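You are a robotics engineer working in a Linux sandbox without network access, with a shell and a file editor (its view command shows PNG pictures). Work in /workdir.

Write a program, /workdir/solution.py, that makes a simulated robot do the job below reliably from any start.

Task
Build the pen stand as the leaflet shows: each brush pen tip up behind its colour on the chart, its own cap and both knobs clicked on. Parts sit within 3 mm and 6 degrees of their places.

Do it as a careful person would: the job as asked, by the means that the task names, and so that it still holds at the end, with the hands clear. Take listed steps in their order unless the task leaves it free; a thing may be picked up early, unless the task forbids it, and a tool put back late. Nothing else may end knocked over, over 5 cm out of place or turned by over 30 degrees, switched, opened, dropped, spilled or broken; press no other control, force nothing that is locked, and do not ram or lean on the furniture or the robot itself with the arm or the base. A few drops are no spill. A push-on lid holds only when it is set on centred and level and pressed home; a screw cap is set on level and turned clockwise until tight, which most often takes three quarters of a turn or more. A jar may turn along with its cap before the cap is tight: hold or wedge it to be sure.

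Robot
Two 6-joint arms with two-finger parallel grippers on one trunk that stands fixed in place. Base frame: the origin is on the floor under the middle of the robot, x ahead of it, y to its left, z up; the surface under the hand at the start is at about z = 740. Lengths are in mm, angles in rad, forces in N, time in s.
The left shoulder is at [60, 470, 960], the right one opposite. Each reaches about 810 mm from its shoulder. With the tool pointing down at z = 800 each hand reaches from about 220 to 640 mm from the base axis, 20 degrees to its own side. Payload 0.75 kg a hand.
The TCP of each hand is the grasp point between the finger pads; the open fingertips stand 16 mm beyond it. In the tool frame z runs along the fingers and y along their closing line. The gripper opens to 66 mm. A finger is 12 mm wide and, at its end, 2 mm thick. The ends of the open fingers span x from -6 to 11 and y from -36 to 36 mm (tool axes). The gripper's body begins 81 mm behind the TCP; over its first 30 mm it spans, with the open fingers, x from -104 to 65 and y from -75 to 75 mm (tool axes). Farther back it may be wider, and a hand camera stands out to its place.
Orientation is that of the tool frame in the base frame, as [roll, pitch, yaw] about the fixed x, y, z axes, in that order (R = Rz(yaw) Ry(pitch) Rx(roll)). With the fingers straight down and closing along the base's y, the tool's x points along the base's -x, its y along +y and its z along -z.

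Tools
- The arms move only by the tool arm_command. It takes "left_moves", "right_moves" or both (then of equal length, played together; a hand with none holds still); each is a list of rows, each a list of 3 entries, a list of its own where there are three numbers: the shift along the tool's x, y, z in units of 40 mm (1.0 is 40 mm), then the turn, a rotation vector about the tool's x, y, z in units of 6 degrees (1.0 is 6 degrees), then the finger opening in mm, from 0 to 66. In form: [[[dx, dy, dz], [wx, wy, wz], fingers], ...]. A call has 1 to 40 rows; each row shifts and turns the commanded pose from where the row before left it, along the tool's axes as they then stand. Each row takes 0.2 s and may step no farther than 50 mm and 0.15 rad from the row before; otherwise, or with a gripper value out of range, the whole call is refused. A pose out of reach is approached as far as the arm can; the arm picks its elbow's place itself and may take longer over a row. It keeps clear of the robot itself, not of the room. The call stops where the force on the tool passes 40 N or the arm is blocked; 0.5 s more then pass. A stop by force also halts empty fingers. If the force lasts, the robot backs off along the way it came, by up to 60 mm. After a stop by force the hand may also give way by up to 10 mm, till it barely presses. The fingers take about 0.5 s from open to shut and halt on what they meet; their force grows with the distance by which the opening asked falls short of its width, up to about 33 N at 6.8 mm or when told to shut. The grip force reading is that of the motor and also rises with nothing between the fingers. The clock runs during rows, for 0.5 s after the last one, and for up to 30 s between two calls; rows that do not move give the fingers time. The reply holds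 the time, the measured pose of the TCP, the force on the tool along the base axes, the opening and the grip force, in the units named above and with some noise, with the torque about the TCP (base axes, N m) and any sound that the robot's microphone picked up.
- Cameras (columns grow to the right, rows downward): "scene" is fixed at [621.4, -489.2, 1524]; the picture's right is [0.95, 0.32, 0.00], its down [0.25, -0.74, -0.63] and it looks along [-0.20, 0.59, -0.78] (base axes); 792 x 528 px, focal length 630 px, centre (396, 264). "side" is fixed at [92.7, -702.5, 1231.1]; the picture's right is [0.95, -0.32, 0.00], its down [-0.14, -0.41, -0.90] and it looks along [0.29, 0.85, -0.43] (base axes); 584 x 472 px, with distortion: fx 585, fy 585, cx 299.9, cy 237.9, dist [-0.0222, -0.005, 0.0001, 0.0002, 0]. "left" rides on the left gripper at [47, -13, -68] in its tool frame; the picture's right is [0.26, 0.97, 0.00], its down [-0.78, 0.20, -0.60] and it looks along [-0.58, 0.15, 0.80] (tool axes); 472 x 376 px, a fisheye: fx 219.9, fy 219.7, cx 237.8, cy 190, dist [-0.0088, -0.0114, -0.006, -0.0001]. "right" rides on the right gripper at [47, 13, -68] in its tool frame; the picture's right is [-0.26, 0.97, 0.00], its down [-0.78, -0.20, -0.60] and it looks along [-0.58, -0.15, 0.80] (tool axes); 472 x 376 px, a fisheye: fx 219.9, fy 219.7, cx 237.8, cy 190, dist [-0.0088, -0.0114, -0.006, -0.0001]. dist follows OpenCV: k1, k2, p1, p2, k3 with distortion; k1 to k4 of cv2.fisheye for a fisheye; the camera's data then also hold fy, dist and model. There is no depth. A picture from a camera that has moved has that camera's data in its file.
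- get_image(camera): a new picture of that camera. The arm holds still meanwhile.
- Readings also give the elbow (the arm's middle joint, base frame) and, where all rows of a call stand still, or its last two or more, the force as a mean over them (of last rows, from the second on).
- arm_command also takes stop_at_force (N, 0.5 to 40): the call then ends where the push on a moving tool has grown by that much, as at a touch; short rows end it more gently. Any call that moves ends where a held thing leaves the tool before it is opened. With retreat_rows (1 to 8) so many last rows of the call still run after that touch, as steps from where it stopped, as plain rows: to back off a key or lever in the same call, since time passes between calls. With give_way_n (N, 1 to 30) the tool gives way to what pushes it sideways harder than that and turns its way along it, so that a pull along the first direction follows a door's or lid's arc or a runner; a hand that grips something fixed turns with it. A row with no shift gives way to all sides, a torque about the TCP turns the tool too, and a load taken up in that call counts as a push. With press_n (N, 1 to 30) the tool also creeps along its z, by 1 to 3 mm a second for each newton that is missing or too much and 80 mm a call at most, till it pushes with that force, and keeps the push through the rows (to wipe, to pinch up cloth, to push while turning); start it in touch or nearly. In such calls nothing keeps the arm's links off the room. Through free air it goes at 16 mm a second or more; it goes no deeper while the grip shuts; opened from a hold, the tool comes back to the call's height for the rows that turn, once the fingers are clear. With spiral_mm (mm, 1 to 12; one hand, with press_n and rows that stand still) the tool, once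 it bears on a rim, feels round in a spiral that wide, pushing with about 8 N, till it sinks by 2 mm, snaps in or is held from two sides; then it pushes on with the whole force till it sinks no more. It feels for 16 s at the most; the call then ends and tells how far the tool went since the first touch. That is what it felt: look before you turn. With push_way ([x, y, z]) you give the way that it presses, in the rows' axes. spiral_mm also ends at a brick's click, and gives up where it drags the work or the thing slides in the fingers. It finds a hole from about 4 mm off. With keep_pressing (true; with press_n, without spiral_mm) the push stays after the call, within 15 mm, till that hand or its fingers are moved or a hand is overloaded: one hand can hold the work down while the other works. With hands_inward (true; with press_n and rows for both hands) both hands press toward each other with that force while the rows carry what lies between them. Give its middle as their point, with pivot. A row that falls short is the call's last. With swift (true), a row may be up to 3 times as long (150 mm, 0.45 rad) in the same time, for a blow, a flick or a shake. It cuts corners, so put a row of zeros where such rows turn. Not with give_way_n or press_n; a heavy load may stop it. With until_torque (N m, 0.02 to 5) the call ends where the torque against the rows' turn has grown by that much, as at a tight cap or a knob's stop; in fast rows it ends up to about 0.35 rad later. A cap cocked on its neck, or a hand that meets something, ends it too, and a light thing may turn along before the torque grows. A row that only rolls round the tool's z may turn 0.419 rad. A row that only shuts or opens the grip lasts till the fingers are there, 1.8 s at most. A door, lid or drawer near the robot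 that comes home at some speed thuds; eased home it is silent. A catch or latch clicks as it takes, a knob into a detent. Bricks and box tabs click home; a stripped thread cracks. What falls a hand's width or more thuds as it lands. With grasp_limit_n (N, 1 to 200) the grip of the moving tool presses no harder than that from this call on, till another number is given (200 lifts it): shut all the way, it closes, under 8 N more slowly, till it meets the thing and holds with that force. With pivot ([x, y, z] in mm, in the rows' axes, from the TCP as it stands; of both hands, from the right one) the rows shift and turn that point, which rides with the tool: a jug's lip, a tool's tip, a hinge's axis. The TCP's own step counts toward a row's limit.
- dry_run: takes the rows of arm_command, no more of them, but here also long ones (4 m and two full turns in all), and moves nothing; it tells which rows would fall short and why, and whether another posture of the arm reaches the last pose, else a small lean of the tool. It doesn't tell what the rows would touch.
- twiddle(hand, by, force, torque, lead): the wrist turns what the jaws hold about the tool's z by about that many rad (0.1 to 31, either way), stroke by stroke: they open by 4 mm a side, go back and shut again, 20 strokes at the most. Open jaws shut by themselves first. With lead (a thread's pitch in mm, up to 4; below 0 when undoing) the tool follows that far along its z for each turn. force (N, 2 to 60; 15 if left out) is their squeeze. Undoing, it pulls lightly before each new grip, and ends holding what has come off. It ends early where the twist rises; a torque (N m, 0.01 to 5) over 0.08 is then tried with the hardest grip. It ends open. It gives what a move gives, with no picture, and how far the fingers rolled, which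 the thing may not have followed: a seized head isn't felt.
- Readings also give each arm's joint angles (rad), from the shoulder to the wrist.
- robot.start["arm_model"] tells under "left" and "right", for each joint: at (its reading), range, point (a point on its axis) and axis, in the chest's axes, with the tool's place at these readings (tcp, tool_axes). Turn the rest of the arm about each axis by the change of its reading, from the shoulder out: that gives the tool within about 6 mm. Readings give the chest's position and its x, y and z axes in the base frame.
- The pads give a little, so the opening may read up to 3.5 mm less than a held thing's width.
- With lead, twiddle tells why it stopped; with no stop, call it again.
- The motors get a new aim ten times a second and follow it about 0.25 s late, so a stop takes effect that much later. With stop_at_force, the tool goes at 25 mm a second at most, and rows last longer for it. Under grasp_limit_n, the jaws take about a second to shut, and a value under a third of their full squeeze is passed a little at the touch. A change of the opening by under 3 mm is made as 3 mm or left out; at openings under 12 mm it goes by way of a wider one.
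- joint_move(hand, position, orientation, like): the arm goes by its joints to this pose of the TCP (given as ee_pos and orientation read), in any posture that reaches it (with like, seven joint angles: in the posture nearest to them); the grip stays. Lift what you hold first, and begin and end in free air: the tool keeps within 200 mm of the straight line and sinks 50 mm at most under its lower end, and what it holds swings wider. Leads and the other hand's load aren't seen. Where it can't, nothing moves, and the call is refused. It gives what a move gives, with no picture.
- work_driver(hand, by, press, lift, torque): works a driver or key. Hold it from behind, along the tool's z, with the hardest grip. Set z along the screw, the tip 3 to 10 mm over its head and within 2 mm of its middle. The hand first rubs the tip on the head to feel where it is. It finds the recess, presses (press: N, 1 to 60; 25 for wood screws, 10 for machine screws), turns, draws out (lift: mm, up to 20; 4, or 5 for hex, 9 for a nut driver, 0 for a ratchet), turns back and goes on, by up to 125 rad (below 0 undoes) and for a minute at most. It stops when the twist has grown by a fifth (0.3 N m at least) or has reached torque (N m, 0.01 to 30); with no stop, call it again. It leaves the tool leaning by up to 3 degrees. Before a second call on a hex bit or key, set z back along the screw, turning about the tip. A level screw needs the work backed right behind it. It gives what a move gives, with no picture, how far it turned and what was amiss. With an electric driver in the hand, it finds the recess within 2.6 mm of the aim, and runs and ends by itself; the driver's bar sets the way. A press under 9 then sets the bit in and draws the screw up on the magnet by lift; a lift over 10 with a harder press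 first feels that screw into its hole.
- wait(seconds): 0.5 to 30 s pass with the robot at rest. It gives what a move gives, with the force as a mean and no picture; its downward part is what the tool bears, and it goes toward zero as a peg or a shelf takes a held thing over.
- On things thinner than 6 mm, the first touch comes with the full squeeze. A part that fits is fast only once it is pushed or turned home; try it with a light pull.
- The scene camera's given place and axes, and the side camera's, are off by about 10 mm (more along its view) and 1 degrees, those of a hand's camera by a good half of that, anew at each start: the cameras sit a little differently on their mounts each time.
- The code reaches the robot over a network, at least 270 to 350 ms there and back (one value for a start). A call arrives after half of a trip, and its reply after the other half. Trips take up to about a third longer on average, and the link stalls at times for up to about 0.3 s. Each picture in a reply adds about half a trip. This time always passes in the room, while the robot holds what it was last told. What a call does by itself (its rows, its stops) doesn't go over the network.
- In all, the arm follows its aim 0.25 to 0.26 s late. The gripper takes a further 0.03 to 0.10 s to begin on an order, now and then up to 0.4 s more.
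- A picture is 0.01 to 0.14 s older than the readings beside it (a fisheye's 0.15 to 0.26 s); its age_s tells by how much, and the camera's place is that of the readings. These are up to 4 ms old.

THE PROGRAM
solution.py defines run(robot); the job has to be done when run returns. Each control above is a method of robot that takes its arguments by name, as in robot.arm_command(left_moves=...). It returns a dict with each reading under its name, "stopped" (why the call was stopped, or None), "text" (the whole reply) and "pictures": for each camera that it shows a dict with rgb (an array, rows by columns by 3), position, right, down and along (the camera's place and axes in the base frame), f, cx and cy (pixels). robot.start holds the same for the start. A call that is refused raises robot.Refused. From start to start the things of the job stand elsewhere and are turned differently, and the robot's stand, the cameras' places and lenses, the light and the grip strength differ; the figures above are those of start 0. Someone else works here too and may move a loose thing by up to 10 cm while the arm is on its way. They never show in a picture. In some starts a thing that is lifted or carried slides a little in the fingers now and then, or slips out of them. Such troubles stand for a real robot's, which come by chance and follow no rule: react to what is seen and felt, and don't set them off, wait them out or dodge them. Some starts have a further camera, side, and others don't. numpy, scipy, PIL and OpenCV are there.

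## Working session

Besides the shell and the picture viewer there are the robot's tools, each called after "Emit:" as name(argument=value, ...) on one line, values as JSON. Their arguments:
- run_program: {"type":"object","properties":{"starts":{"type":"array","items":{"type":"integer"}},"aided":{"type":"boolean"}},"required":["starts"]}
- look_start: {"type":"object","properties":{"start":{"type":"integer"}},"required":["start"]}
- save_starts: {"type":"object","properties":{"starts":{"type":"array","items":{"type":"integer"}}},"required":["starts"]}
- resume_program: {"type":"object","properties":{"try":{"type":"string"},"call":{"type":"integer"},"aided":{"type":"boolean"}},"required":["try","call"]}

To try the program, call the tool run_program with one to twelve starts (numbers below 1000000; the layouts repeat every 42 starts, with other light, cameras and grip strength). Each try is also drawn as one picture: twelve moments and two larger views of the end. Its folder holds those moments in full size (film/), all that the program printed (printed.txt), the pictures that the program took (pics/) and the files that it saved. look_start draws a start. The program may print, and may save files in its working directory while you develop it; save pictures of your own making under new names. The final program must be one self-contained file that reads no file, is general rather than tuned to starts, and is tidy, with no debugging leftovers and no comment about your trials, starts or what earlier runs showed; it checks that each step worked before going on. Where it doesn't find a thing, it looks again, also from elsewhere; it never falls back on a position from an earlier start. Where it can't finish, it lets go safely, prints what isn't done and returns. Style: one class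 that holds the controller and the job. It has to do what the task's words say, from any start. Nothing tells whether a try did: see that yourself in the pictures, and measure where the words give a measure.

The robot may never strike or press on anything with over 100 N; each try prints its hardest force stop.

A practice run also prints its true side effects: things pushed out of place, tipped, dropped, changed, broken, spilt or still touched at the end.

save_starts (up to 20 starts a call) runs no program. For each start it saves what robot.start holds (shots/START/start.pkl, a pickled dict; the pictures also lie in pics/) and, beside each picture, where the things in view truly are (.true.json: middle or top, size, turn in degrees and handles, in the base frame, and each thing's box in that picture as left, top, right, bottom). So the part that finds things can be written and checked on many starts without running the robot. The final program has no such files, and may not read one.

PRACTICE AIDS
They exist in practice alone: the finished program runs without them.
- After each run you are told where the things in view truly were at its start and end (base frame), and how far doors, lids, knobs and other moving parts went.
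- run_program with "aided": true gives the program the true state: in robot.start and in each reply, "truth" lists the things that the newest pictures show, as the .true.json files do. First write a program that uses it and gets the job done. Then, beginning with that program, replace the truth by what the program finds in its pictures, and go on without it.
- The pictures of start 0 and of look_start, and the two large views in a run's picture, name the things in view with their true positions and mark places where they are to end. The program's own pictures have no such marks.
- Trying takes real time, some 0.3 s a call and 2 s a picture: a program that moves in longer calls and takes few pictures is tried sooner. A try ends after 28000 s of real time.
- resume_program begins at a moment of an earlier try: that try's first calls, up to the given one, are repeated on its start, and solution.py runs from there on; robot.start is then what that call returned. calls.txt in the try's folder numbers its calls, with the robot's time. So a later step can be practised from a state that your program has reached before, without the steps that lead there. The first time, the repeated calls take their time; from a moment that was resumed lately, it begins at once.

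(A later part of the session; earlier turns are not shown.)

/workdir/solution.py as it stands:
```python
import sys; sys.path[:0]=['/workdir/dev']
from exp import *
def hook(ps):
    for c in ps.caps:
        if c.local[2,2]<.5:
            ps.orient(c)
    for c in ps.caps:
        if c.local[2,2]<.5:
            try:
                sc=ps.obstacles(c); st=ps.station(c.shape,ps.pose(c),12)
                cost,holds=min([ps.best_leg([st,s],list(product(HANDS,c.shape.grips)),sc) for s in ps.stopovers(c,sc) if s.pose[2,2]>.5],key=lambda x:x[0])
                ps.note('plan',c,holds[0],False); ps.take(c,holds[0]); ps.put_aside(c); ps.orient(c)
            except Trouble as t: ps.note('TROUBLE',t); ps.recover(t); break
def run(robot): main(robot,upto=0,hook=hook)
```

Emit:
run_program(starts=[3,4,15,28,9,35,0,19], aided=true)

```text
start 3: the program ran to its end; ended at 38 s after 26 calls; force stops 0; side effects: none; picture: runs/025_start3/film.png
truly, at the start (base frame, mm): pen stand foot middle [506.0, 37.0, 752.0], turned 88.0 degrees; pillar middle [407.0, -459.0, 776.0], turned 147.0 degrees; pillar middle [480.0, -313.0, 776.0], turned 28.0 degrees; pen deck middle [416.0, -286.0, 756.0], turned -82.0 degrees; colour chart middle [601.0, 168.0, 765.0], turned -85.0 degrees; red brush pen middle [357.0, 60.0, 759.0], turned -90.0 degrees; orange brush pen middle [357.0, 168.0, 759.0], turned -90.0 degrees; yellow brush pen middle [357.0, -13.0, 759.0], turned -90.0 degrees; green brush pen middle [357.0, 132.0, 759.0], turned -90.0 degrees; blue brush pen middle [357.0, 203.0, 759.0], turned -90.0 degrees; purple brush pen middle [357.0, 23.0, 759.0], turned -90.0 degrees; pink brush pen middle [357.0, 95.0, 759.0], turned -90.0 degrees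; pillar knob middle [533.0, -327.0, 765.0], turned -60.0 degrees; pillar knob middle [563.0, -379.0, 765.0], turned -60.0 degrees; red brush pen cap middle [318.0, -230.0, 768.0], turned -84.0 degrees; orange brush pen cap middle [331.0, -349.0, 768.0], turned -84.0 degrees
truly, at the end (base frame, mm): pen stand foot middle [506.0, 37.0, 752.0], turned 88.0 degrees; pillar middle [407.0, -459.0, 776.0], turned 147.0 degrees; pillar middle [480.0, -313.0, 776.0], turned 28.0 degrees; pen deck middle [416.0, -286.0, 756.0], turned -82.0 degrees; colour chart middle [601.0, 168.0, 765.0], turned -85.0 degrees; red brush pen middle [357.0, 60.0, 759.0], turned -90.0 degrees; orange brush pen middle [357.0, 168.0, 759.0], turned -90.0 degrees; yellow brush pen middle [357.0, -13.0, 759.0], turned -90.0 degrees; green brush pen middle [357.0, 132.0, 759.0], turned -90.0 degrees; blue brush pen middle [357.0, 203.0, 759.0], turned -90.0 degrees; purple brush pen middle [357.0, 23.0, 759.0], turned -90.0 degrees; pink brush pen middle [357.0, 95.0, 759.0], turned -90.0 degrees; pillar knob middle [533.0, -327.0, 765.0], turned -60.0 degrees; pillar knob middle [563.0, -379.0, 765.0], turned -60.0 degrees; red brush pen cap middle [318.0, -230.0, 768.0], turned -84.0 degrees; orange brush pen cap middle [331.0, -349.0, 768.0], turned -84.0 degrees
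Traceback (most recent call last):
  File "/workdir/dev/core.py", line 1811, in explore
    views, qualities = self.calibrate(), {}
                       ~~~~~~~~~~~~~~^^
  File "/workdir/dev/core.py", line 1290, in calibrate
    for view in sorted(views, key=lambda view: norm((view.pose - self.foot.local)[:3, 3])):
                ~~~~~~^^^^^^^^^^^^^^^^^^^^^^^^^^^^^^^^^^^^^^^^^^^^^^^^^^^^^^^^^^^^^^^^^^^^
  File "/workdir/dev/core.py", line 1290, in <lambda>
    for view in sorted(views, key=lambda view: norm((view.pose - self.foot.local)[:3, 3])):
                                                     ^^^^^^^^^
AttributeError: 'Record' object has no attribute 'pose'
calls 26 real 40 robot 36 cpu 3 MB 315

start 4: the program ran to its end; ended at 37 s after 26 calls; force stops 0; side effects: none; picture: runs/025_start4/film.png
truly, at the start (base frame, mm): pen stand foot middle [469.0, -38.0, 752.0], turned -86.0 degrees; pillar middle [249.0, -345.0, 776.0], turned -110.0 degrees; pillar middle [397.0, -320.0, 776.0], turned -118.0 degrees; pen deck middle [354.0, -135.0, 756.0], turned -93.0 degrees; colour chart middle [574.0, 144.0, 765.0], turned -90.0 degrees; red brush pen middle [324.0, 131.0, 759.0], turned -80.0 degrees; orange brush pen middle [305.0, 237.0, 759.0], turned -80.0 degrees; yellow brush pen middle [337.0, 59.0, 759.0], turned -80.0 degrees; green brush pen middle [311.0, 202.0, 759.0], turned -80.0 degrees; blue brush pen middle [299.0, 272.0, 759.0], turned -80.0 degrees; purple brush pen middle [331.0, 94.0, 759.0], turned -80.0 degrees; pink brush pen middle [318.0, 165.0, 759.0], turned -80.0 degrees; pillar knob middle [452.0, -249.0, 765.0], turned -88.0 degrees; pillar knob middle [454.0, -309.0, 765.0], turned -88.0 degrees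; red brush pen cap middle [268.0, -92.0, 768.0], turned -90.0 degrees; orange brush pen cap middle [254.0, -205.0, 758.0], turned 40.0 degrees
truly, at the end (base frame, mm): pen stand foot middle [469.0, -38.0, 752.0], turned -86.0 degrees; pillar middle [249.0, -345.0, 776.0], turned -110.0 degrees; pillar middle [397.0, -320.0, 776.0], turned -118.0 degrees; pen deck middle [354.0, -135.0, 756.0], turned -93.0 degrees; colour chart middle [574.0, 144.0, 765.0], turned -90.0 degrees; red brush pen middle [324.0, 131.0, 759.0], turned -80.0 degrees; orange brush pen middle [305.0, 237.0, 759.0], turned -80.0 degrees; yellow brush pen middle [337.0, 59.0, 759.0], turned -80.0 degrees; green brush pen middle [311.0, 202.0, 759.0], turned -80.0 degrees; blue brush pen middle [299.0, 272.0, 759.0], turned -80.0 degrees; purple brush pen middle [331.0, 94.0, 759.0], turned -80.0 degrees; pink brush pen middle [318.0, 165.0, 759.0], turned -80.0 degrees; pillar knob middle [452.0, -249.0, 765.0], turned -88.0 degrees; pillar knob middle [454.0, -309.0, 765.0], turned -88.0 degrees; red brush pen cap middle [268.0, -92.0, 768.0], turned -90.0 degrees; orange brush pen cap middle [254.0, -205.0, 758.0], turned 40.0 degrees
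Traceback (most recent call last):
  File "/workdir/dev/core.py", line 1811, in explore
    views, qualities = self.calibrate(), {}
                       ~~~~~~~~~~~~~~^^
  File "/workdir/dev/core.py", line 1290, in calibrate
    for view in sorted(views, key=lambda view: norm((view.pose - self.foot.local)[:3, 3])):
                ~~~~~~^^^^^^^^^^^^^^^^^^^^^^^^^^^^^^^^^^^^^^^^^^^^^^^^^^^^^^^^^^^^^^^^^^^^
  File "/workdir/dev/core.py", line 1290, in <lambda>
    for view in sorted(views, key=lambda view: norm((view.pose - self.foot.local)[:3, 3])):
                                                     ^^^^^^^^^
AttributeError: 'Record' object has no attribute 'pose'
calls 26 real 37 robot 35 cpu 2 MB 301

start 15: the program ran to its end; ended at 36 s after 26 calls; force stops 0; side effects: none; picture: runs/025_start15/film.png
truly, at the start (base frame, mm): pen stand foot middle [571.0, 70.0, 752.0], turned -91.0 degrees; pillar middle [644.0, 46.0, 776.0], turned -107.0 degrees; pillar middle [737.0, -143.0, 776.0], turned -90.0 degrees; pen deck middle [447.0, -19.0, 756.0], turned -97.0 degrees; colour chart middle [655.0, 303.0, 765.0], turned -88.0 degrees; red brush pen middle [431.0, 258.0, 759.0], turned -97.0 degrees; orange brush pen middle [444.0, 365.0, 759.0], turned -97.0 degrees; yellow brush pen middle [421.0, 185.0, 759.0], turned -97.0 degrees; green brush pen middle [440.0, 329.0, 759.0], turned -97.0 degrees; blue brush pen middle [449.0, 400.0, 759.0], turned -97.0 degrees; purple brush pen middle [426.0, 221.0, 759.0], turned -97.0 degrees; pink brush pen middle [435.0, 292.0, 759.0], turned -97.0 degrees; pillar knob middle [573.0, -191.0, 765.0], turned -78.0 degrees; pillar knob middle [586.0, -250.0, 765.0], turned -78.0 degrees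; red brush pen cap middle [342.0, -101.0, 758.0], turned 164.0 degrees; orange brush pen cap middle [361.0, -225.0, 768.0], turned -88.0 degrees
truly, at the end (base frame, mm): pen stand foot middle [571.0, 70.0, 752.0], turned -91.0 degrees; pillar middle [644.0, 46.0, 776.0], turned -107.0 degrees; pillar middle [737.0, -143.0, 776.0], turned -90.0 degrees; pen deck middle [447.0, -19.0, 756.0], turned -97.0 degrees; colour chart middle [655.0, 303.0, 765.0], turned -88.0 degrees; red brush pen middle [431.0, 258.0, 759.0], turned -97.0 degrees; orange brush pen middle [444.0, 365.0, 759.0], turned -97.0 degrees; yellow brush pen middle [421.0, 185.0, 759.0], turned -97.0 degrees; green brush pen middle [440.0, 329.0, 759.0], turned -97.0 degrees; blue brush pen middle [449.0, 400.0, 759.0], turned -97.0 degrees; purple brush pen middle [426.0, 221.0, 759.0], turned -97.0 degrees; pink brush pen middle [435.0, 292.0, 759.0], turned -97.0 degrees; pillar knob middle [573.0, -191.0, 765.0], turned -78.0 degrees; pillar knob middle [586.0, -250.0, 765.0], turned -78.0 degrees; red brush pen cap middle [342.0, -101.0, 758.0], turned 164.0 degrees; orange brush pen cap middle [361.0, -225.0, 768.0], turned -88.0 degrees
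Traceback (most recent call last):
  File "/workdir/dev/core.py", line 1811, in explore
    views, qualities = self.calibrate(), {}
                       ~~~~~~~~~~~~~~^^
  File "/workdir/dev/core.py", line 1290, in calibrate
    for view in sorted(views, key=lambda view: norm((view.pose - self.foot.local)[:3, 3])):
                ~~~~~~^^^^^^^^^^^^^^^^^^^^^^^^^^^^^^^^^^^^^^^^^^^^^^^^^^^^^^^^^^^^^^^^^^^^
  File "/workdir/dev/core.py", line 1290, in <lambda>
    for view in sorted(views, key=lambda view: norm((view.pose - self.foot.local)[:3, 3])):
                                                     ^^^^^^^^^
AttributeError: 'Record' object has no attribute 'pose'
calls 26 real 36 robot 34 cpu 2 MB 301

start 28: the program ran to its end; ended at 38 s after 26 calls; force stops 0; side effects: none; picture: runs/025_start28/film.png
truly, at the start (base frame, mm): pen stand foot middle [528.0, 8.0, 752.0], turned -89.0 degrees; pillar middle [682.0, -211.0, 776.0], turned -43.0 degrees; pillar middle [430.0, 61.0, 776.0], turned 59.0 degrees; pen deck middle [404.0, -191.0, 756.0], turned -85.0 degrees; colour chart middle [607.0, 214.0, 765.0], turned -89.0 degrees; red brush pen middle [371.0, 210.0, 759.0], turned -92.0 degrees; orange brush pen middle [375.0, 318.0, 759.0], turned -92.0 degrees; yellow brush pen middle [368.0, 137.0, 759.0], turned -92.0 degrees; green brush pen middle [374.0, 282.0, 759.0], turned -92.0 degrees; blue brush pen middle [376.0, 353.0, 759.0], turned -92.0 degrees; purple brush pen middle [370.0, 173.0, 759.0], turned -92.0 degrees; pink brush pen middle [372.0, 245.0, 759.0], turned -92.0 degrees; pillar knob middle [491.0, -228.0, 765.0], turned -61.0 degrees; pillar knob middle [520.0, -280.0, 765.0], turned -61.0 degrees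; red brush pen cap middle [307.0, -97.0, 768.0], turned -88.0 degrees; orange brush pen cap middle [319.0, -203.0, 758.0], turned -101.0 degrees
truly, at the end (base frame, mm): pen stand foot middle [528.0, 8.0, 752.0], turned -89.0 degrees; pillar middle [682.0, -211.0, 776.0], turned -43.0 degrees; pillar middle [430.0, 61.0, 776.0], turned 59.0 degrees; pen deck middle [404.0, -191.0, 756.0], turned -85.0 degrees; colour chart middle [607.0, 214.0, 765.0], turned -89.0 degrees; red brush pen middle [371.0, 210.0, 759.0], turned -92.0 degrees; orange brush pen middle [375.0, 318.0, 759.0], turned -92.0 degrees; yellow brush pen middle [368.0, 137.0, 759.0], turned -92.0 degrees; green brush pen middle [374.0, 282.0, 759.0], turned -92.0 degrees; blue brush pen middle [376.0, 353.0, 759.0], turned -92.0 degrees; purple brush pen middle [370.0, 173.0, 759.0], turned -92.0 degrees; pink brush pen middle [372.0, 245.0, 759.0], turned -92.0 degrees; pillar knob middle [491.0, -228.0, 765.0], turned -61.0 degrees; pillar knob middle [520.0, -280.0, 765.0], turned -61.0 degrees; red brush pen cap middle [307.0, -97.0, 768.0], turned -88.0 degrees; orange brush pen cap middle [319.0, -203.0, 758.0], turned -101.0 degrees
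Traceback (most recent call last):
  File "/workdir/dev/core.py", line 1811, in explore
    views, qualities = self.calibrate(), {}
                       ~~~~~~~~~~~~~~^^
  File "/workdir/dev/core.py", line 1290, in calibrate
    for view in sorted(views, key=lambda view: norm((view.pose - self.foot.local)[:3, 3])):
                ~~~~~~^^^^^^^^^^^^^^^^^^^^^^^^^^^^^^^^^^^^^^^^^^^^^^^^^^^^^^^^^^^^^^^^^^^^
  File "/workdir/dev/core.py", line 1290, in <lambda>
    for view in sorted(views, key=lambda view: norm((view.pose - self.foot.local)[:3, 3])):
                                                     ^^^^^^^^^
AttributeError: 'Record' object has no attribute 'pose'
calls 26 real 37 robot 36 cpu 2 MB 300

start 9: the program ran to its end; ended at 38 s after 26 calls; force stops 0; side effects: none; picture: runs/025_start9/film.png
truly, at the start (base frame, mm): pen stand foot middle [513.0, -28.0, 752.0], turned -86.0 degrees; pillar middle [651.0, 16.0, 776.0], turned 105.0 degrees; pillar middle [539.0, -440.0, 749.0], turned 154.0 degrees; pen deck middle [407.0, -211.0, 756.0], turned -97.0 degrees; colour chart middle [622.0, 164.0, 765.0], turned -101.0 degrees; red brush pen middle [374.0, 139.0, 759.0], turned -96.0 degrees; orange brush pen middle [386.0, 247.0, 759.0], turned -96.0 degrees; yellow brush pen middle [367.0, 67.0, 759.0], turned -96.0 degrees; green brush pen middle [382.0, 211.0, 759.0], turned -96.0 degrees; blue brush pen middle [389.0, 282.0, 759.0], turned -96.0 degrees; purple brush pen middle [371.0, 103.0, 759.0], turned -96.0 degrees; pink brush pen middle [378.0, 174.0, 759.0], turned -96.0 degrees; pillar knob middle [526.0, -280.0, 765.0], turned -118.0 degrees; pillar knob middle [498.0, -333.0, 765.0], turned -118.0 degrees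; red brush pen cap middle [304.0, -160.0, 768.0], turned -95.0 degrees; orange brush pen cap middle [276.0, -271.0, 758.0], turned -77.0 degrees
truly, at the end (base frame, mm): pen stand foot middle [513.0, -28.0, 752.0], turned -86.0 degrees; pillar middle [651.0, 16.0, 776.0], turned 105.0 degrees; pillar middle [539.0, -440.0, 749.0], turned 154.0 degrees; pen deck middle [407.0, -211.0, 756.0], turned -97.0 degrees; colour chart middle [622.0, 164.0, 765.0], turned -101.0 degrees; red brush pen middle [374.0, 139.0, 759.0], turned -96.0 degrees; orange brush pen middle [386.0, 247.0, 759.0], turned -96.0 degrees; yellow brush pen middle [367.0, 67.0, 759.0], turned -96.0 degrees; green brush pen middle [382.0, 211.0, 759.0], turned -96.0 degrees; blue brush pen middle [389.0, 282.0, 759.0], turned -96.0 degrees; purple brush pen middle [371.0, 103.0, 759.0], turned -96.0 degrees; pink brush pen middle [378.0, 174.0, 759.0], turned -96.0 degrees; pillar knob middle [526.0, -280.0, 765.0], turned -118.0 degrees; pillar knob middle [498.0, -333.0, 765.0], turned -118.0 degrees; red brush pen cap middle [304.0, -160.0, 768.0], turned -95.0 degrees; orange brush pen cap middle [276.0, -271.0, 758.0], turned -77.0 degrees
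Traceback (most recent call last):
  File "/workdir/dev/core.py", line 1811, in explore
    views, qualities = self.calibrate(), {}
                       ~~~~~~~~~~~~~~^^
  File "/workdir/dev/core.py", line 1290, in calibrate
    for view in sorted(views, key=lambda view: norm((view.pose - self.foot.local)[:3, 3])):
                ~~~~~~^^^^^^^^^^^^^^^^^^^^^^^^^^^^^^^^^^^^^^^^^^^^^^^^^^^^^^^^^^^^^^^^^^^^
  File "/workdir/dev/core.py", line 1290, in <lambda>
    for view in sorted(views, key=lambda view: norm((view.pose - self.foot.local)[:3, 3])):
                                                     ^^^^^^^^^
AttributeError: 'Record' object has no attribute 'pose'
calls 26 real 43 robot 38 cpu 4 MB 315

start 35: the program ran to its end; ended at 37 s after 26 calls; force stops 0; side effects: none; picture: runs/025_start35/film.png
truly, at the start (base frame, mm): pen stand foot middle [561.0, -52.0, 752.0], turned -94.0 degrees; pillar middle [500.0, -382.0, 776.0], turned 158.0 degrees; pillar middle [511.0, -236.0, 776.0], turned -172.0 degrees; pen deck middle [441.0, -197.0, 756.0], turned -91.0 degrees; colour chart middle [648.0, 102.0, 765.0], turned -93.0 degrees; red brush pen middle [384.0, 74.0, 759.0], turned -95.0 degrees; orange brush pen middle [393.0, 182.0, 759.0], turned -95.0 degrees; yellow brush pen middle [378.0, 1.0, 759.0], turned -95.0 degrees; green brush pen middle [390.0, 146.0, 759.0], turned -95.0 degrees; blue brush pen middle [396.0, 217.0, 759.0], turned -95.0 degrees; purple brush pen middle [381.0, 37.0, 759.0], turned -95.0 degrees; pink brush pen middle [387.0, 109.0, 759.0], turned -95.0 degrees; pillar knob middle [563.0, -342.0, 765.0], turned -83.0 degrees; pillar knob middle [570.0, -401.0, 765.0], turned -83.0 degrees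; red brush pen cap middle [356.0, -199.0, 768.0], turned -84.0 degrees; orange brush pen cap middle [317.0, -325.0, 748.0], turned -2.0 degrees
truly, at the end (base frame, mm): pen stand foot middle [561.0, -52.0, 752.0], turned -94.0 degrees; pillar middle [500.0, -382.0, 776.0], turned 158.0 degrees; pillar middle [511.0, -236.0, 776.0], turned -172.0 degrees; pen deck middle [441.0, -197.0, 756.0], turned -91.0 degrees; colour chart middle [648.0, 102.0, 765.0], turned -93.0 degrees; red brush pen middle [384.0, 74.0, 759.0], turned -95.0 degrees; orange brush pen middle [393.0, 182.0, 759.0], turned -95.0 degrees; yellow brush pen middle [378.0, 1.0, 759.0], turned -95.0 degrees; green brush pen middle [390.0, 146.0, 759.0], turned -95.0 degrees; blue brush pen middle [396.0, 217.0, 759.0], turned -95.0 degrees; purple brush pen middle [381.0, 37.0, 759.0], turned -95.0 degrees; pink brush pen middle [387.0, 109.0, 759.0], turned -95.0 degrees; pillar knob middle [563.0, -342.0, 765.0], turned -83.0 degrees; pillar knob middle [570.0, -401.0, 765.0], turned -83.0 degrees; red brush pen cap middle [356.0, -199.0, 768.0], turned -84.0 degrees; orange brush pen cap middle [317.0, -325.0, 748.0], turned -2.0 degrees
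Traceback (most recent call last):
  File "/workdir/dev/core.py", line 1811, in explore
    views, qualities = self.calibrate(), {}
                       ~~~~~~~~~~~~~~^^
  File "/workdir/dev/core.py", line 1290, in calibrate
    for view in sorted(views, key=lambda view: norm((view.pose - self.foot.local)[:3, 3])):
                ~~~~~~^^^^^^^^^^^^^^^^^^^^^^^^^^^^^^^^^^^^^^^^^^^^^^^^^^^^^^^^^^^^^^^^^^^^
  File "/workdir/dev/core.py", line 1290, in <lambda>
    for view in sorted(views, key=lambda view: norm((view.pose - self.foot.local)[:3, 3])):
                                                     ^^^^^^^^^
AttributeError: 'Record' object has no attribute 'pose'
calls 26 real 41 robot 37 cpu 3 MB 315

start 0: the program ran to its end; ended at 35 s after 26 calls; force stops 0; side effects: none; picture: runs/025_start0/film.png
truly, at the start (base frame, mm): pen stand foot middle [468.0, 84.0, 752.0], turned -91.0 degrees; pillar middle [360.0, -270.0, 776.0], turned 94.0 degrees; pillar middle [529.0, -232.0, 776.0], turned -72.0 degrees; pen deck middle [371.0, -77.0, 756.0], turned -88.0 degrees; colour chart middle [559.0, 287.0, 765.0], turned -86.0 degrees; red brush pen middle [318.0, 236.0, 759.0], turned -78.0 degrees; orange brush pen middle [296.0, 342.0, 759.0], turned -78.0 degrees; yellow brush pen middle [332.0, 165.0, 759.0], turned -78.0 degrees; green brush pen middle [303.0, 307.0, 759.0], turned -78.0 degrees; blue brush pen middle [289.0, 377.0, 759.0], turned -78.0 degrees; purple brush pen middle [325.0, 200.0, 759.0], turned -78.0 degrees; pink brush pen middle [311.0, 271.0, 759.0], turned -78.0 degrees; pillar knob middle [530.0, -108.0, 765.0], turned -93.0 degrees; pillar knob middle [526.0, -168.0, 765.0], turned -93.0 degrees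; red brush pen cap middle [272.0, -7.0, 768.0], turned -97.0 degrees; orange brush pen cap middle [272.0, -121.0, 758.0], turned 157.0 degrees
truly, at the end (base frame, mm): pen stand foot middle [468.0, 84.0, 752.0], turned -91.0 degrees; pillar middle [360.0, -270.0, 776.0], turned 94.0 degrees; pillar middle [529.0, -232.0, 776.0], turned -72.0 degrees; pen deck middle [371.0, -77.0, 756.0], turned -88.0 degrees; colour chart middle [559.0, 287.0, 765.0], turned -86.0 degrees; red brush pen middle [318.0, 236.0, 759.0], turned -78.0 degrees; orange brush pen middle [296.0, 342.0, 759.0], turned -78.0 degrees; yellow brush pen middle [332.0, 165.0, 759.0], turned -78.0 degrees; green brush pen middle [303.0, 307.0, 759.0], turned -78.0 degrees; blue brush pen middle [289.0, 377.0, 759.0], turned -78.0 degrees; purple brush pen middle [325.0, 200.0, 759.0], turned -78.0 degrees; pink brush pen middle [311.0, 271.0, 759.0], turned -78.0 degrees; pillar knob middle [530.0, -108.0, 765.0], turned -93.0 degrees; pillar knob middle [526.0, -168.0, 765.0], turned -93.0 degrees; red brush pen cap middle [272.0, -7.0, 768.0], turned -97.0 degrees; orange brush pen cap middle [272.0, -121.0, 758.0], turned 157.0 degrees
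Traceback (most recent call last):
  File "/workdir/dev/core.py", line 1811, in explore
    views, qualities = self.calibrate(), {}
                       ~~~~~~~~~~~~~~^^
  File "/workdir/dev/core.py", line 1290, in calibrate
    for view in sorted(views, key=lambda view: norm((view.pose - self.foot.local)[:3, 3])):
                ~~~~~~^^^^^^^^^^^^^^^^^^^^^^^^^^^^^^^^^^^^^^^^^^^^^^^^^^^^^^^^^^^^^^^^^^^^
  File "/workdir/dev/core.py", line 1290, in <lambda>
    for view in sorted(views, key=lambda view: norm((view.pose - self.foot.local)[:3, 3])):
                                                     ^^^^^^^^^
AttributeError: 'Record' object has no attribute 'pose'
calls 26 real 36 robot 34 cpu 2 MB 300

start 19: the program ran to its end; ended at 37 s after 26 calls; force stops 0; side effects: none; picture: runs/025_start19/film.png
truly, at the start (base frame, mm): pen stand foot middle [565.0, 100.0, 752.0], turned -89.0 degrees; pillar middle [517.0, -305.0, 776.0], turned -81.0 degrees; pillar middle [660.0, -302.0, 776.0], turned -94.0 degrees; pen deck middle [470.0, -129.0, 756.0], turned -85.0 degrees; colour chart middle [677.0, 214.0, 765.0], turned -91.0 degrees; red brush pen middle [412.0, 188.0, 759.0], turned -107.0 degrees; orange brush pen middle [443.0, 292.0, 759.0], turned -107.0 degrees; yellow brush pen middle [391.0, 118.0, 759.0], turned -107.0 degrees; green brush pen middle [433.0, 257.0, 759.0], turned -107.0 degrees; blue brush pen middle [454.0, 325.0, 759.0], turned -107.0 degrees; purple brush pen middle [401.0, 153.0, 759.0], turned -107.0 degrees; pink brush pen middle [422.0, 222.0, 759.0], turned -107.0 degrees; pillar knob middle [571.0, -143.0, 765.0], turned -78.0 degrees; pillar knob middle [584.0, -201.0, 765.0], turned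 -78.0 degrees; red brush pen cap middle [379.0, -85.0, 758.0], turned 162.0 degrees; orange brush pen cap middle [359.0, -204.0, 768.0], turned -91.0 degrees
truly, at the end (base frame, mm): pen stand foot middle [565.0, 100.0, 752.0], turned -89.0 degrees; pillar middle [517.0, -305.0, 776.0], turned -81.0 degrees; pillar middle [660.0, -302.0, 776.0], turned -94.0 degrees; pen deck middle [470.0, -129.0, 756.0], turned -85.0 degrees; colour chart middle [677.0, 214.0, 765.0], turned -91.0 degrees; red brush pen middle [412.0, 188.0, 759.0], turned -107.0 degrees; orange brush pen middle [443.0, 292.0, 759.0], turned -107.0 degrees; yellow brush pen middle [391.0, 118.0, 759.0], turned -107.0 degrees; green brush pen middle [433.0, 257.0, 759.0], turned -107.0 degrees; blue brush pen middle [454.0, 325.0, 759.0], turned -107.0 degrees; purple brush pen middle [401.0, 153.0, 759.0], turned -107.0 degrees; pink brush pen middle [422.0, 222.0, 759.0], turned -107.0 degrees; pillar knob middle [571.0, -143.0, 765.0], turned -78.0 degrees; pillar knob middle [584.0, -201.0, 765.0], turned -78.0 degrees; red brush pen cap middle [379.0, -85.0, 758.0], turned 162.0 degrees; orange brush pen cap middle [359.0, -204.0, 768.0], turned -91.0 degrees
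Traceback (most recent call last):
  File "/workdir/dev/core.py", line 1811, in explore
    views, qualities = self.calibrate(), {}
                       ~~~~~~~~~~~~~~^^
  File "/workdir/dev/core.py", line 1290, in calibrate
    for view in sorted(views, key=lambda view: norm((view.pose - self.foot.local)[:3, 3])):
                ~~~~~~^^^^^^^^^^^^^^^^^^^^^^^^^^^^^^^^^^^^^^^^^^^^^^^^^^^^^^^^^^^^^^^^^^^^
  File "/workdir/dev/core.py", line 1290, in <lambda>
    for view in sorted(views, key=lambda view: norm((view.pose - self.foot.local)[:3, 3])):
                                                     ^^^^^^^^^
AttributeError: 'Record' object has no attribute 'pose'
calls 26 real 40 robot 37 cpu 2 MB 301
```

```bash
cd /workdir && ls && wc -l src/* && grep -n "def new_view" -A32 src/d_filter.py
```

```text
__pycache__
build.py
dev
pics
runs
shots
solution.py
src
start0
util.py
v
  193 src/a_geometry.py
  332 src/b_shapes.py
  224 src/c_pictures.py
  242 src/d_filter.py
  226 src/e_motion.py
  133 src/f_find.py
  134 src/g_plan.py
  245 src/h_work.py
  274 src/i_job.py
    2 src/z_run.py
 2005 total
157:    def new_view(self, hand, picture, reading):
158-        rgb = cv2.GaussianBlur(np.float32(picture["rgb"]), (0, 0), 0.6)
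159-        return Record(hand=hand, rgb=rgb, lens=picture, reading=reading)
160-
161-    def prepare(self, view):
162-        """Readies a view for a search: where hands do not block it, and the table's colour."""
163-        self.adopt(view.reading)
164-        view.pose = self.pose(self.arms[view.hand].camera)
165-        height, width = view.rgb.shape[:2]
166-        pixels = np.dstack(np.meshgrid(np.arange(0, width, 4), np.arange(0, height, 4))) + 1.5
167-        flat = (pixels - (view.lens["cx"], view.lens["cy"])) / view.lens["f"]
168-        angle = norm(flat, axis=2, keepdims=True)
169-        rays = np.dstack([unit(flat) * np.sin(angle), np.cos(angle)]).reshape(-1, 3)
170-        hands = gather(self.solids(self.parts, view.hand))
171-        blocked = hidden(view.pose[:3, 3], apply(view.pose, 400 * rays), hands)
172-        free = np.float32(framed(view, pixels) & ~blocked.reshape(angle.shape[:2]))
173-        free = cv2.erode(free, np.ones((3, 3)))
174-        downward = (rays @ view.pose[2, :3] < -0.7).reshape(free.shape)
175-        table = np.median(view.rgb[1::4, 1::4][(free > 0) & downward], axis=0)
176-        view.brightness, view.cast = table.mean(), table / table.mean()
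177-        view.white = np.maximum(np.percentile(view.rgb, 99.5, axis=(0, 1)), 215)
178-        view.free = cv2.resize(free, (width, height))
179-        self.adopt(self.reading)
180-        return view
181-
182-    def outline(self, view, node, pose):
183-        """The edges of a node, at a pose in the camera's frame, that the picture can show."""
184-        eye = inv(pose)[:3, 3]
185-        arm = self.arms[view.hand]
186-        groups = node.shape.edges(eye) if node.shape else finger_edges(arm.width)
187-        if not groups:
188-            return None
189-        points, tangents, outward = (np.vstack([g[k] for g in groups]) for k in range(3))
```

```bash
cd /workdir && cat build.py && cat dev/exp.py && cat solution.py
```

```text
import glob,sys
s=''.join(open(f).read() for f in sorted(glob.glob('/workdir/src/[a-y]_*.py')))
s=s.rstrip('\n')+'\n\n\n'+open('/workdir/src/z_run.py').read()
open('/workdir/dev/core.py','w').write(s)
if len(sys.argv)>1: open('/workdir/solution.py','w').write(s)
print(len(s.splitlines()),'lines')
import sys; sys.path[:0]=['/workdir/dev']
from tap import *
import os
def err(ps,node,goal):
    T=ps.pose(node); e=between(goal,T); return np.r_[T[:3,3]-goal[:3,3],np.degrees(goal[:3,:3]@e[3:])]
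def f(x):
    if isinstance(x,np.ndarray): return '['+' '.join(f'{v:.1f}' for v in x.ravel())+']'
    if isinstance(x,float): return f'{x:.2f}'
    return str(x)
class Dev(PenStand):
    base=0; todo=[]; ends=[]
    def n(s): return s.robot.n+s.base
    def log(s,*a): open('notes.txt','a').write(f'[{s.n()}] '+' '.join(map(f,a))+'\n')
    def note(s,tag,*a):
        if tag=='track':
            view,part,marks,fits=a; s.picture(view,[*marks,part]); h=s.holder(part); e=between(inv(s.arms[h].grip.pose),part.local)
            return s.log(' track',view.hand[0],*[f'{r or 0:.2f}' for n,r in s.shown if n is not part],fits,np.r_[e[:3],np.degrees(e[3:])],'doubt',s.doubt(part),'w',s.arms[h].width,s.truth(part))
        if tag in('above','down','felt','in'):
            h=s.holder(a[0]); return s.log(' ',tag,err(s,*a),'F',s.force(h))
        if tag=='plan':
            part,hold,fin=a; g=hold.grip.pose
            return s.log('plan',part.name,'put' if s.holder(part) else 'take','GOAL' if fin else '',hold.hand,'grip',np.degrees(np.arccos(-g[2,2])),g[:3,3],'lean',np.degrees(np.arccos(-hold.tool[2,2])),'q',np.degrees(hold.q).round(),'gape',hold.gape,'cost',hold.cost)
        if tag=='seated':
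            view,part,fits=a; b=s.belief(); s.believe(fits[0][1]); s.picture(view,[s.foot,part]); t=s.truth(part); s.believe(b)
            return s.log(' seated',view.hand[0],part.name,*[float(x[0]) for x in fits],s.clicked,t)
        if tag=='end':
            view,cap,end,sight=a; s.ends.append((s.n(),cap.name,view.lens,s.relation(s.arms[view.hand].camera,cap)[0],end,sight,s.shown[-1][1],s.pose(cap),s.robot.log[-1][2].get('truth')))
            return s.log(' end',view.hand[0],cap.name,sight,s.shown[-1][1])
        s.log(tag,*a)
        if tag=='TROUBLE': print(s.n(),str(a[0])[:70])
    def order(s,hand,*a,**k):
        r=super().order(hand,*a,**k)
        t=[l[:90] for l in s.reading['text'].splitlines() if not l.startswith(('left','right','chest','time','stops so'))]
        if t: s.log('   TEXT',t)
        return r
    def truth(s,part):
        T=s.robot.log[-1][2].get('truth') or []; c=apply(s.pose(part),(part.shape.solid.cloud.max(0)+part.shape.solid.cloud.min(0))/2)
        key=part.name.replace(' pen',' brush pen').replace(' cap',' brush pen cap')
        T=[t for t in T if t['name'].endswith(key)]
        if not T: return ''
        t=min(T,key=lambda t:norm(c-t['centre'])); return f"true {[int(v) for v in t['centre']]} t{t.get('tilt')} est {f(c)}"
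    def take_view(s,hand):
        s.shown=[]; s.last=super().take_view(hand); s.seen.append((s.n(),hand,s.flat(),{h:(a.width,a.holds and s.nodes.index(a.holds)) for h,a in s.arms.items()})); return s.last
    def flat(s):
        c,n,a=s.belief(); return c.astype('f4'),[(p if p is None or isinstance(p,str) else s.nodes.index(p),l) for p,l in n],a
    def unflat(s,b): s.believe((b[0].astype(float),[(s.nodes[p] if isinstance(p,int) else p,l) for p,l in b[1]],b[2]))
    def match(s,view,node,*a,**k):
        r=super().match(view,node,*a,**k); s.shown.append((node,r)); return r
    def picture(s,view,nodes):
        im=draw(s,view,nodes); cv2.putText(im,f'{s.n()} {view.hand} '+' '.join(f'{n.name} {x or 0:.2f}' for n,x in s.shown),(5,25),0,.8,(0,255,255),2)
        cv2.imwrite(f'look_{s.n():04d}.jpg',im[...,::-1],[1,80])
    def look(s,hand,*nodes):
        r=super().look(hand,*nodes); s.picture(s.last,nodes); s.log(' look',hand[0],*[f'{n.name} {x and round(x,2)}' for n,x in s.shown],s.truth(nodes[-1])); return r
    def force(s,h): return np.array(s.reading.get(h+'_mean force') or s.reading[h+'_ft_force'])
    def install(s,part,place):
        if not s.holder(part): s.snaps[s.n()]=s.snapshot(part)
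        super().install(part,place); s.log('=== done',part.name,round(s.reading['time']))
    def snapshot(s,part):
        ix=lambda n:n if n is None or isinstance(n,str) else s.nodes.index(n)
        return dict(part=s.nodes.index(part),cov=s.cov.copy(),nodes=[(ix(n.parent),n.local) for n in s.nodes],furniture=s.furniture,
            arms={h:{k:np.copy(v) if isinstance(v,np.ndarray) else v for k,v in vars(a).items() if k in('q','width','opening','offsets','aim','more_play')} for h,a in s.arms.items()},
            lenses=s.lenses,more=[{k:v for k,v in vars(n).items() if k in('last','misses','source','odds')} for n in s.nodes],steps=[(ix(p),T) for p,T in s.todo])
    def restore(s,S):
        s.cov=S['cov']; s.furniture=S['furniture']; s.lenses=S['lenses']
        for n,(p,l) in zip(s.nodes,S['nodes']): n.parent=s.nodes[p] if isinstance(p,int) else p; n.local=l
        for n,m in zip(s.nodes,S.get('more',())): vars(n).update(m)
        for h,a in s.arms.items(): vars(a).update(S['arms'][h])
        s.todo=[(s.nodes[i],T) for i,T in S['steps']]
        return [p for p,_ in s.todo].index(s.nodes[S['part']])
    def carry_out(s,step): super().carry_out(step); return all(p in s.done for p,_ in step if p in(s.deck,*s.pillars))
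    def find(s,part,views,*a):
        q=super().find(part,views,*a)
        if s.todo: s.log(' find',part.name,len(views),float(q),*([s.truth(part),'up',part.local[2,2]] if q else []))
        return q
    def steps(s):
        S=super().steps(); s.todo=sum(S,[]); return S
def main(robot,upto=99,resume=None,hook=None):
    tap=Tap(robot); t0=time.time()
    if resume:
        S=pickle.load(open(f'/workdir/runs/{resume[0]}/snaps.pkl','rb'))[resume[1]]; tap.start={**robot.start,'pictures':S['lenses']}
    ps=Dev(tap); ps.snaps={}; ps.seen=[]; ps.shown=[]
    try:
        if resume: ps.base=resume[1]; k=ps.restore(S)
        elif upto==99: ps.build(); k=99
        else: ps.explore(); ps.steps(); k=0
        if hook: hook(ps)
        for st in ps.todo[k:upto]: ps.carry_out([st])
    except Exception: traceback.print_exc(file=sys.stdout,limit=-3)
    print('calls',tap.n,'real',round(time.time()-t0),'robot',round(tap.spent),'cpu',round(time.process_time()),'MB',resource.getrusage(0).ru_maxrss//1024)
    pickle.dump(ps.snaps,open('snaps.pkl','wb')); tap.dump(base=ps.base,seen=ps.seen,belief=ps.flat(),ends=ps.ends)
import sys; sys.path[:0]=['/workdir/dev']
from exp import *
def run(robot): main(robot,upto=99)
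```

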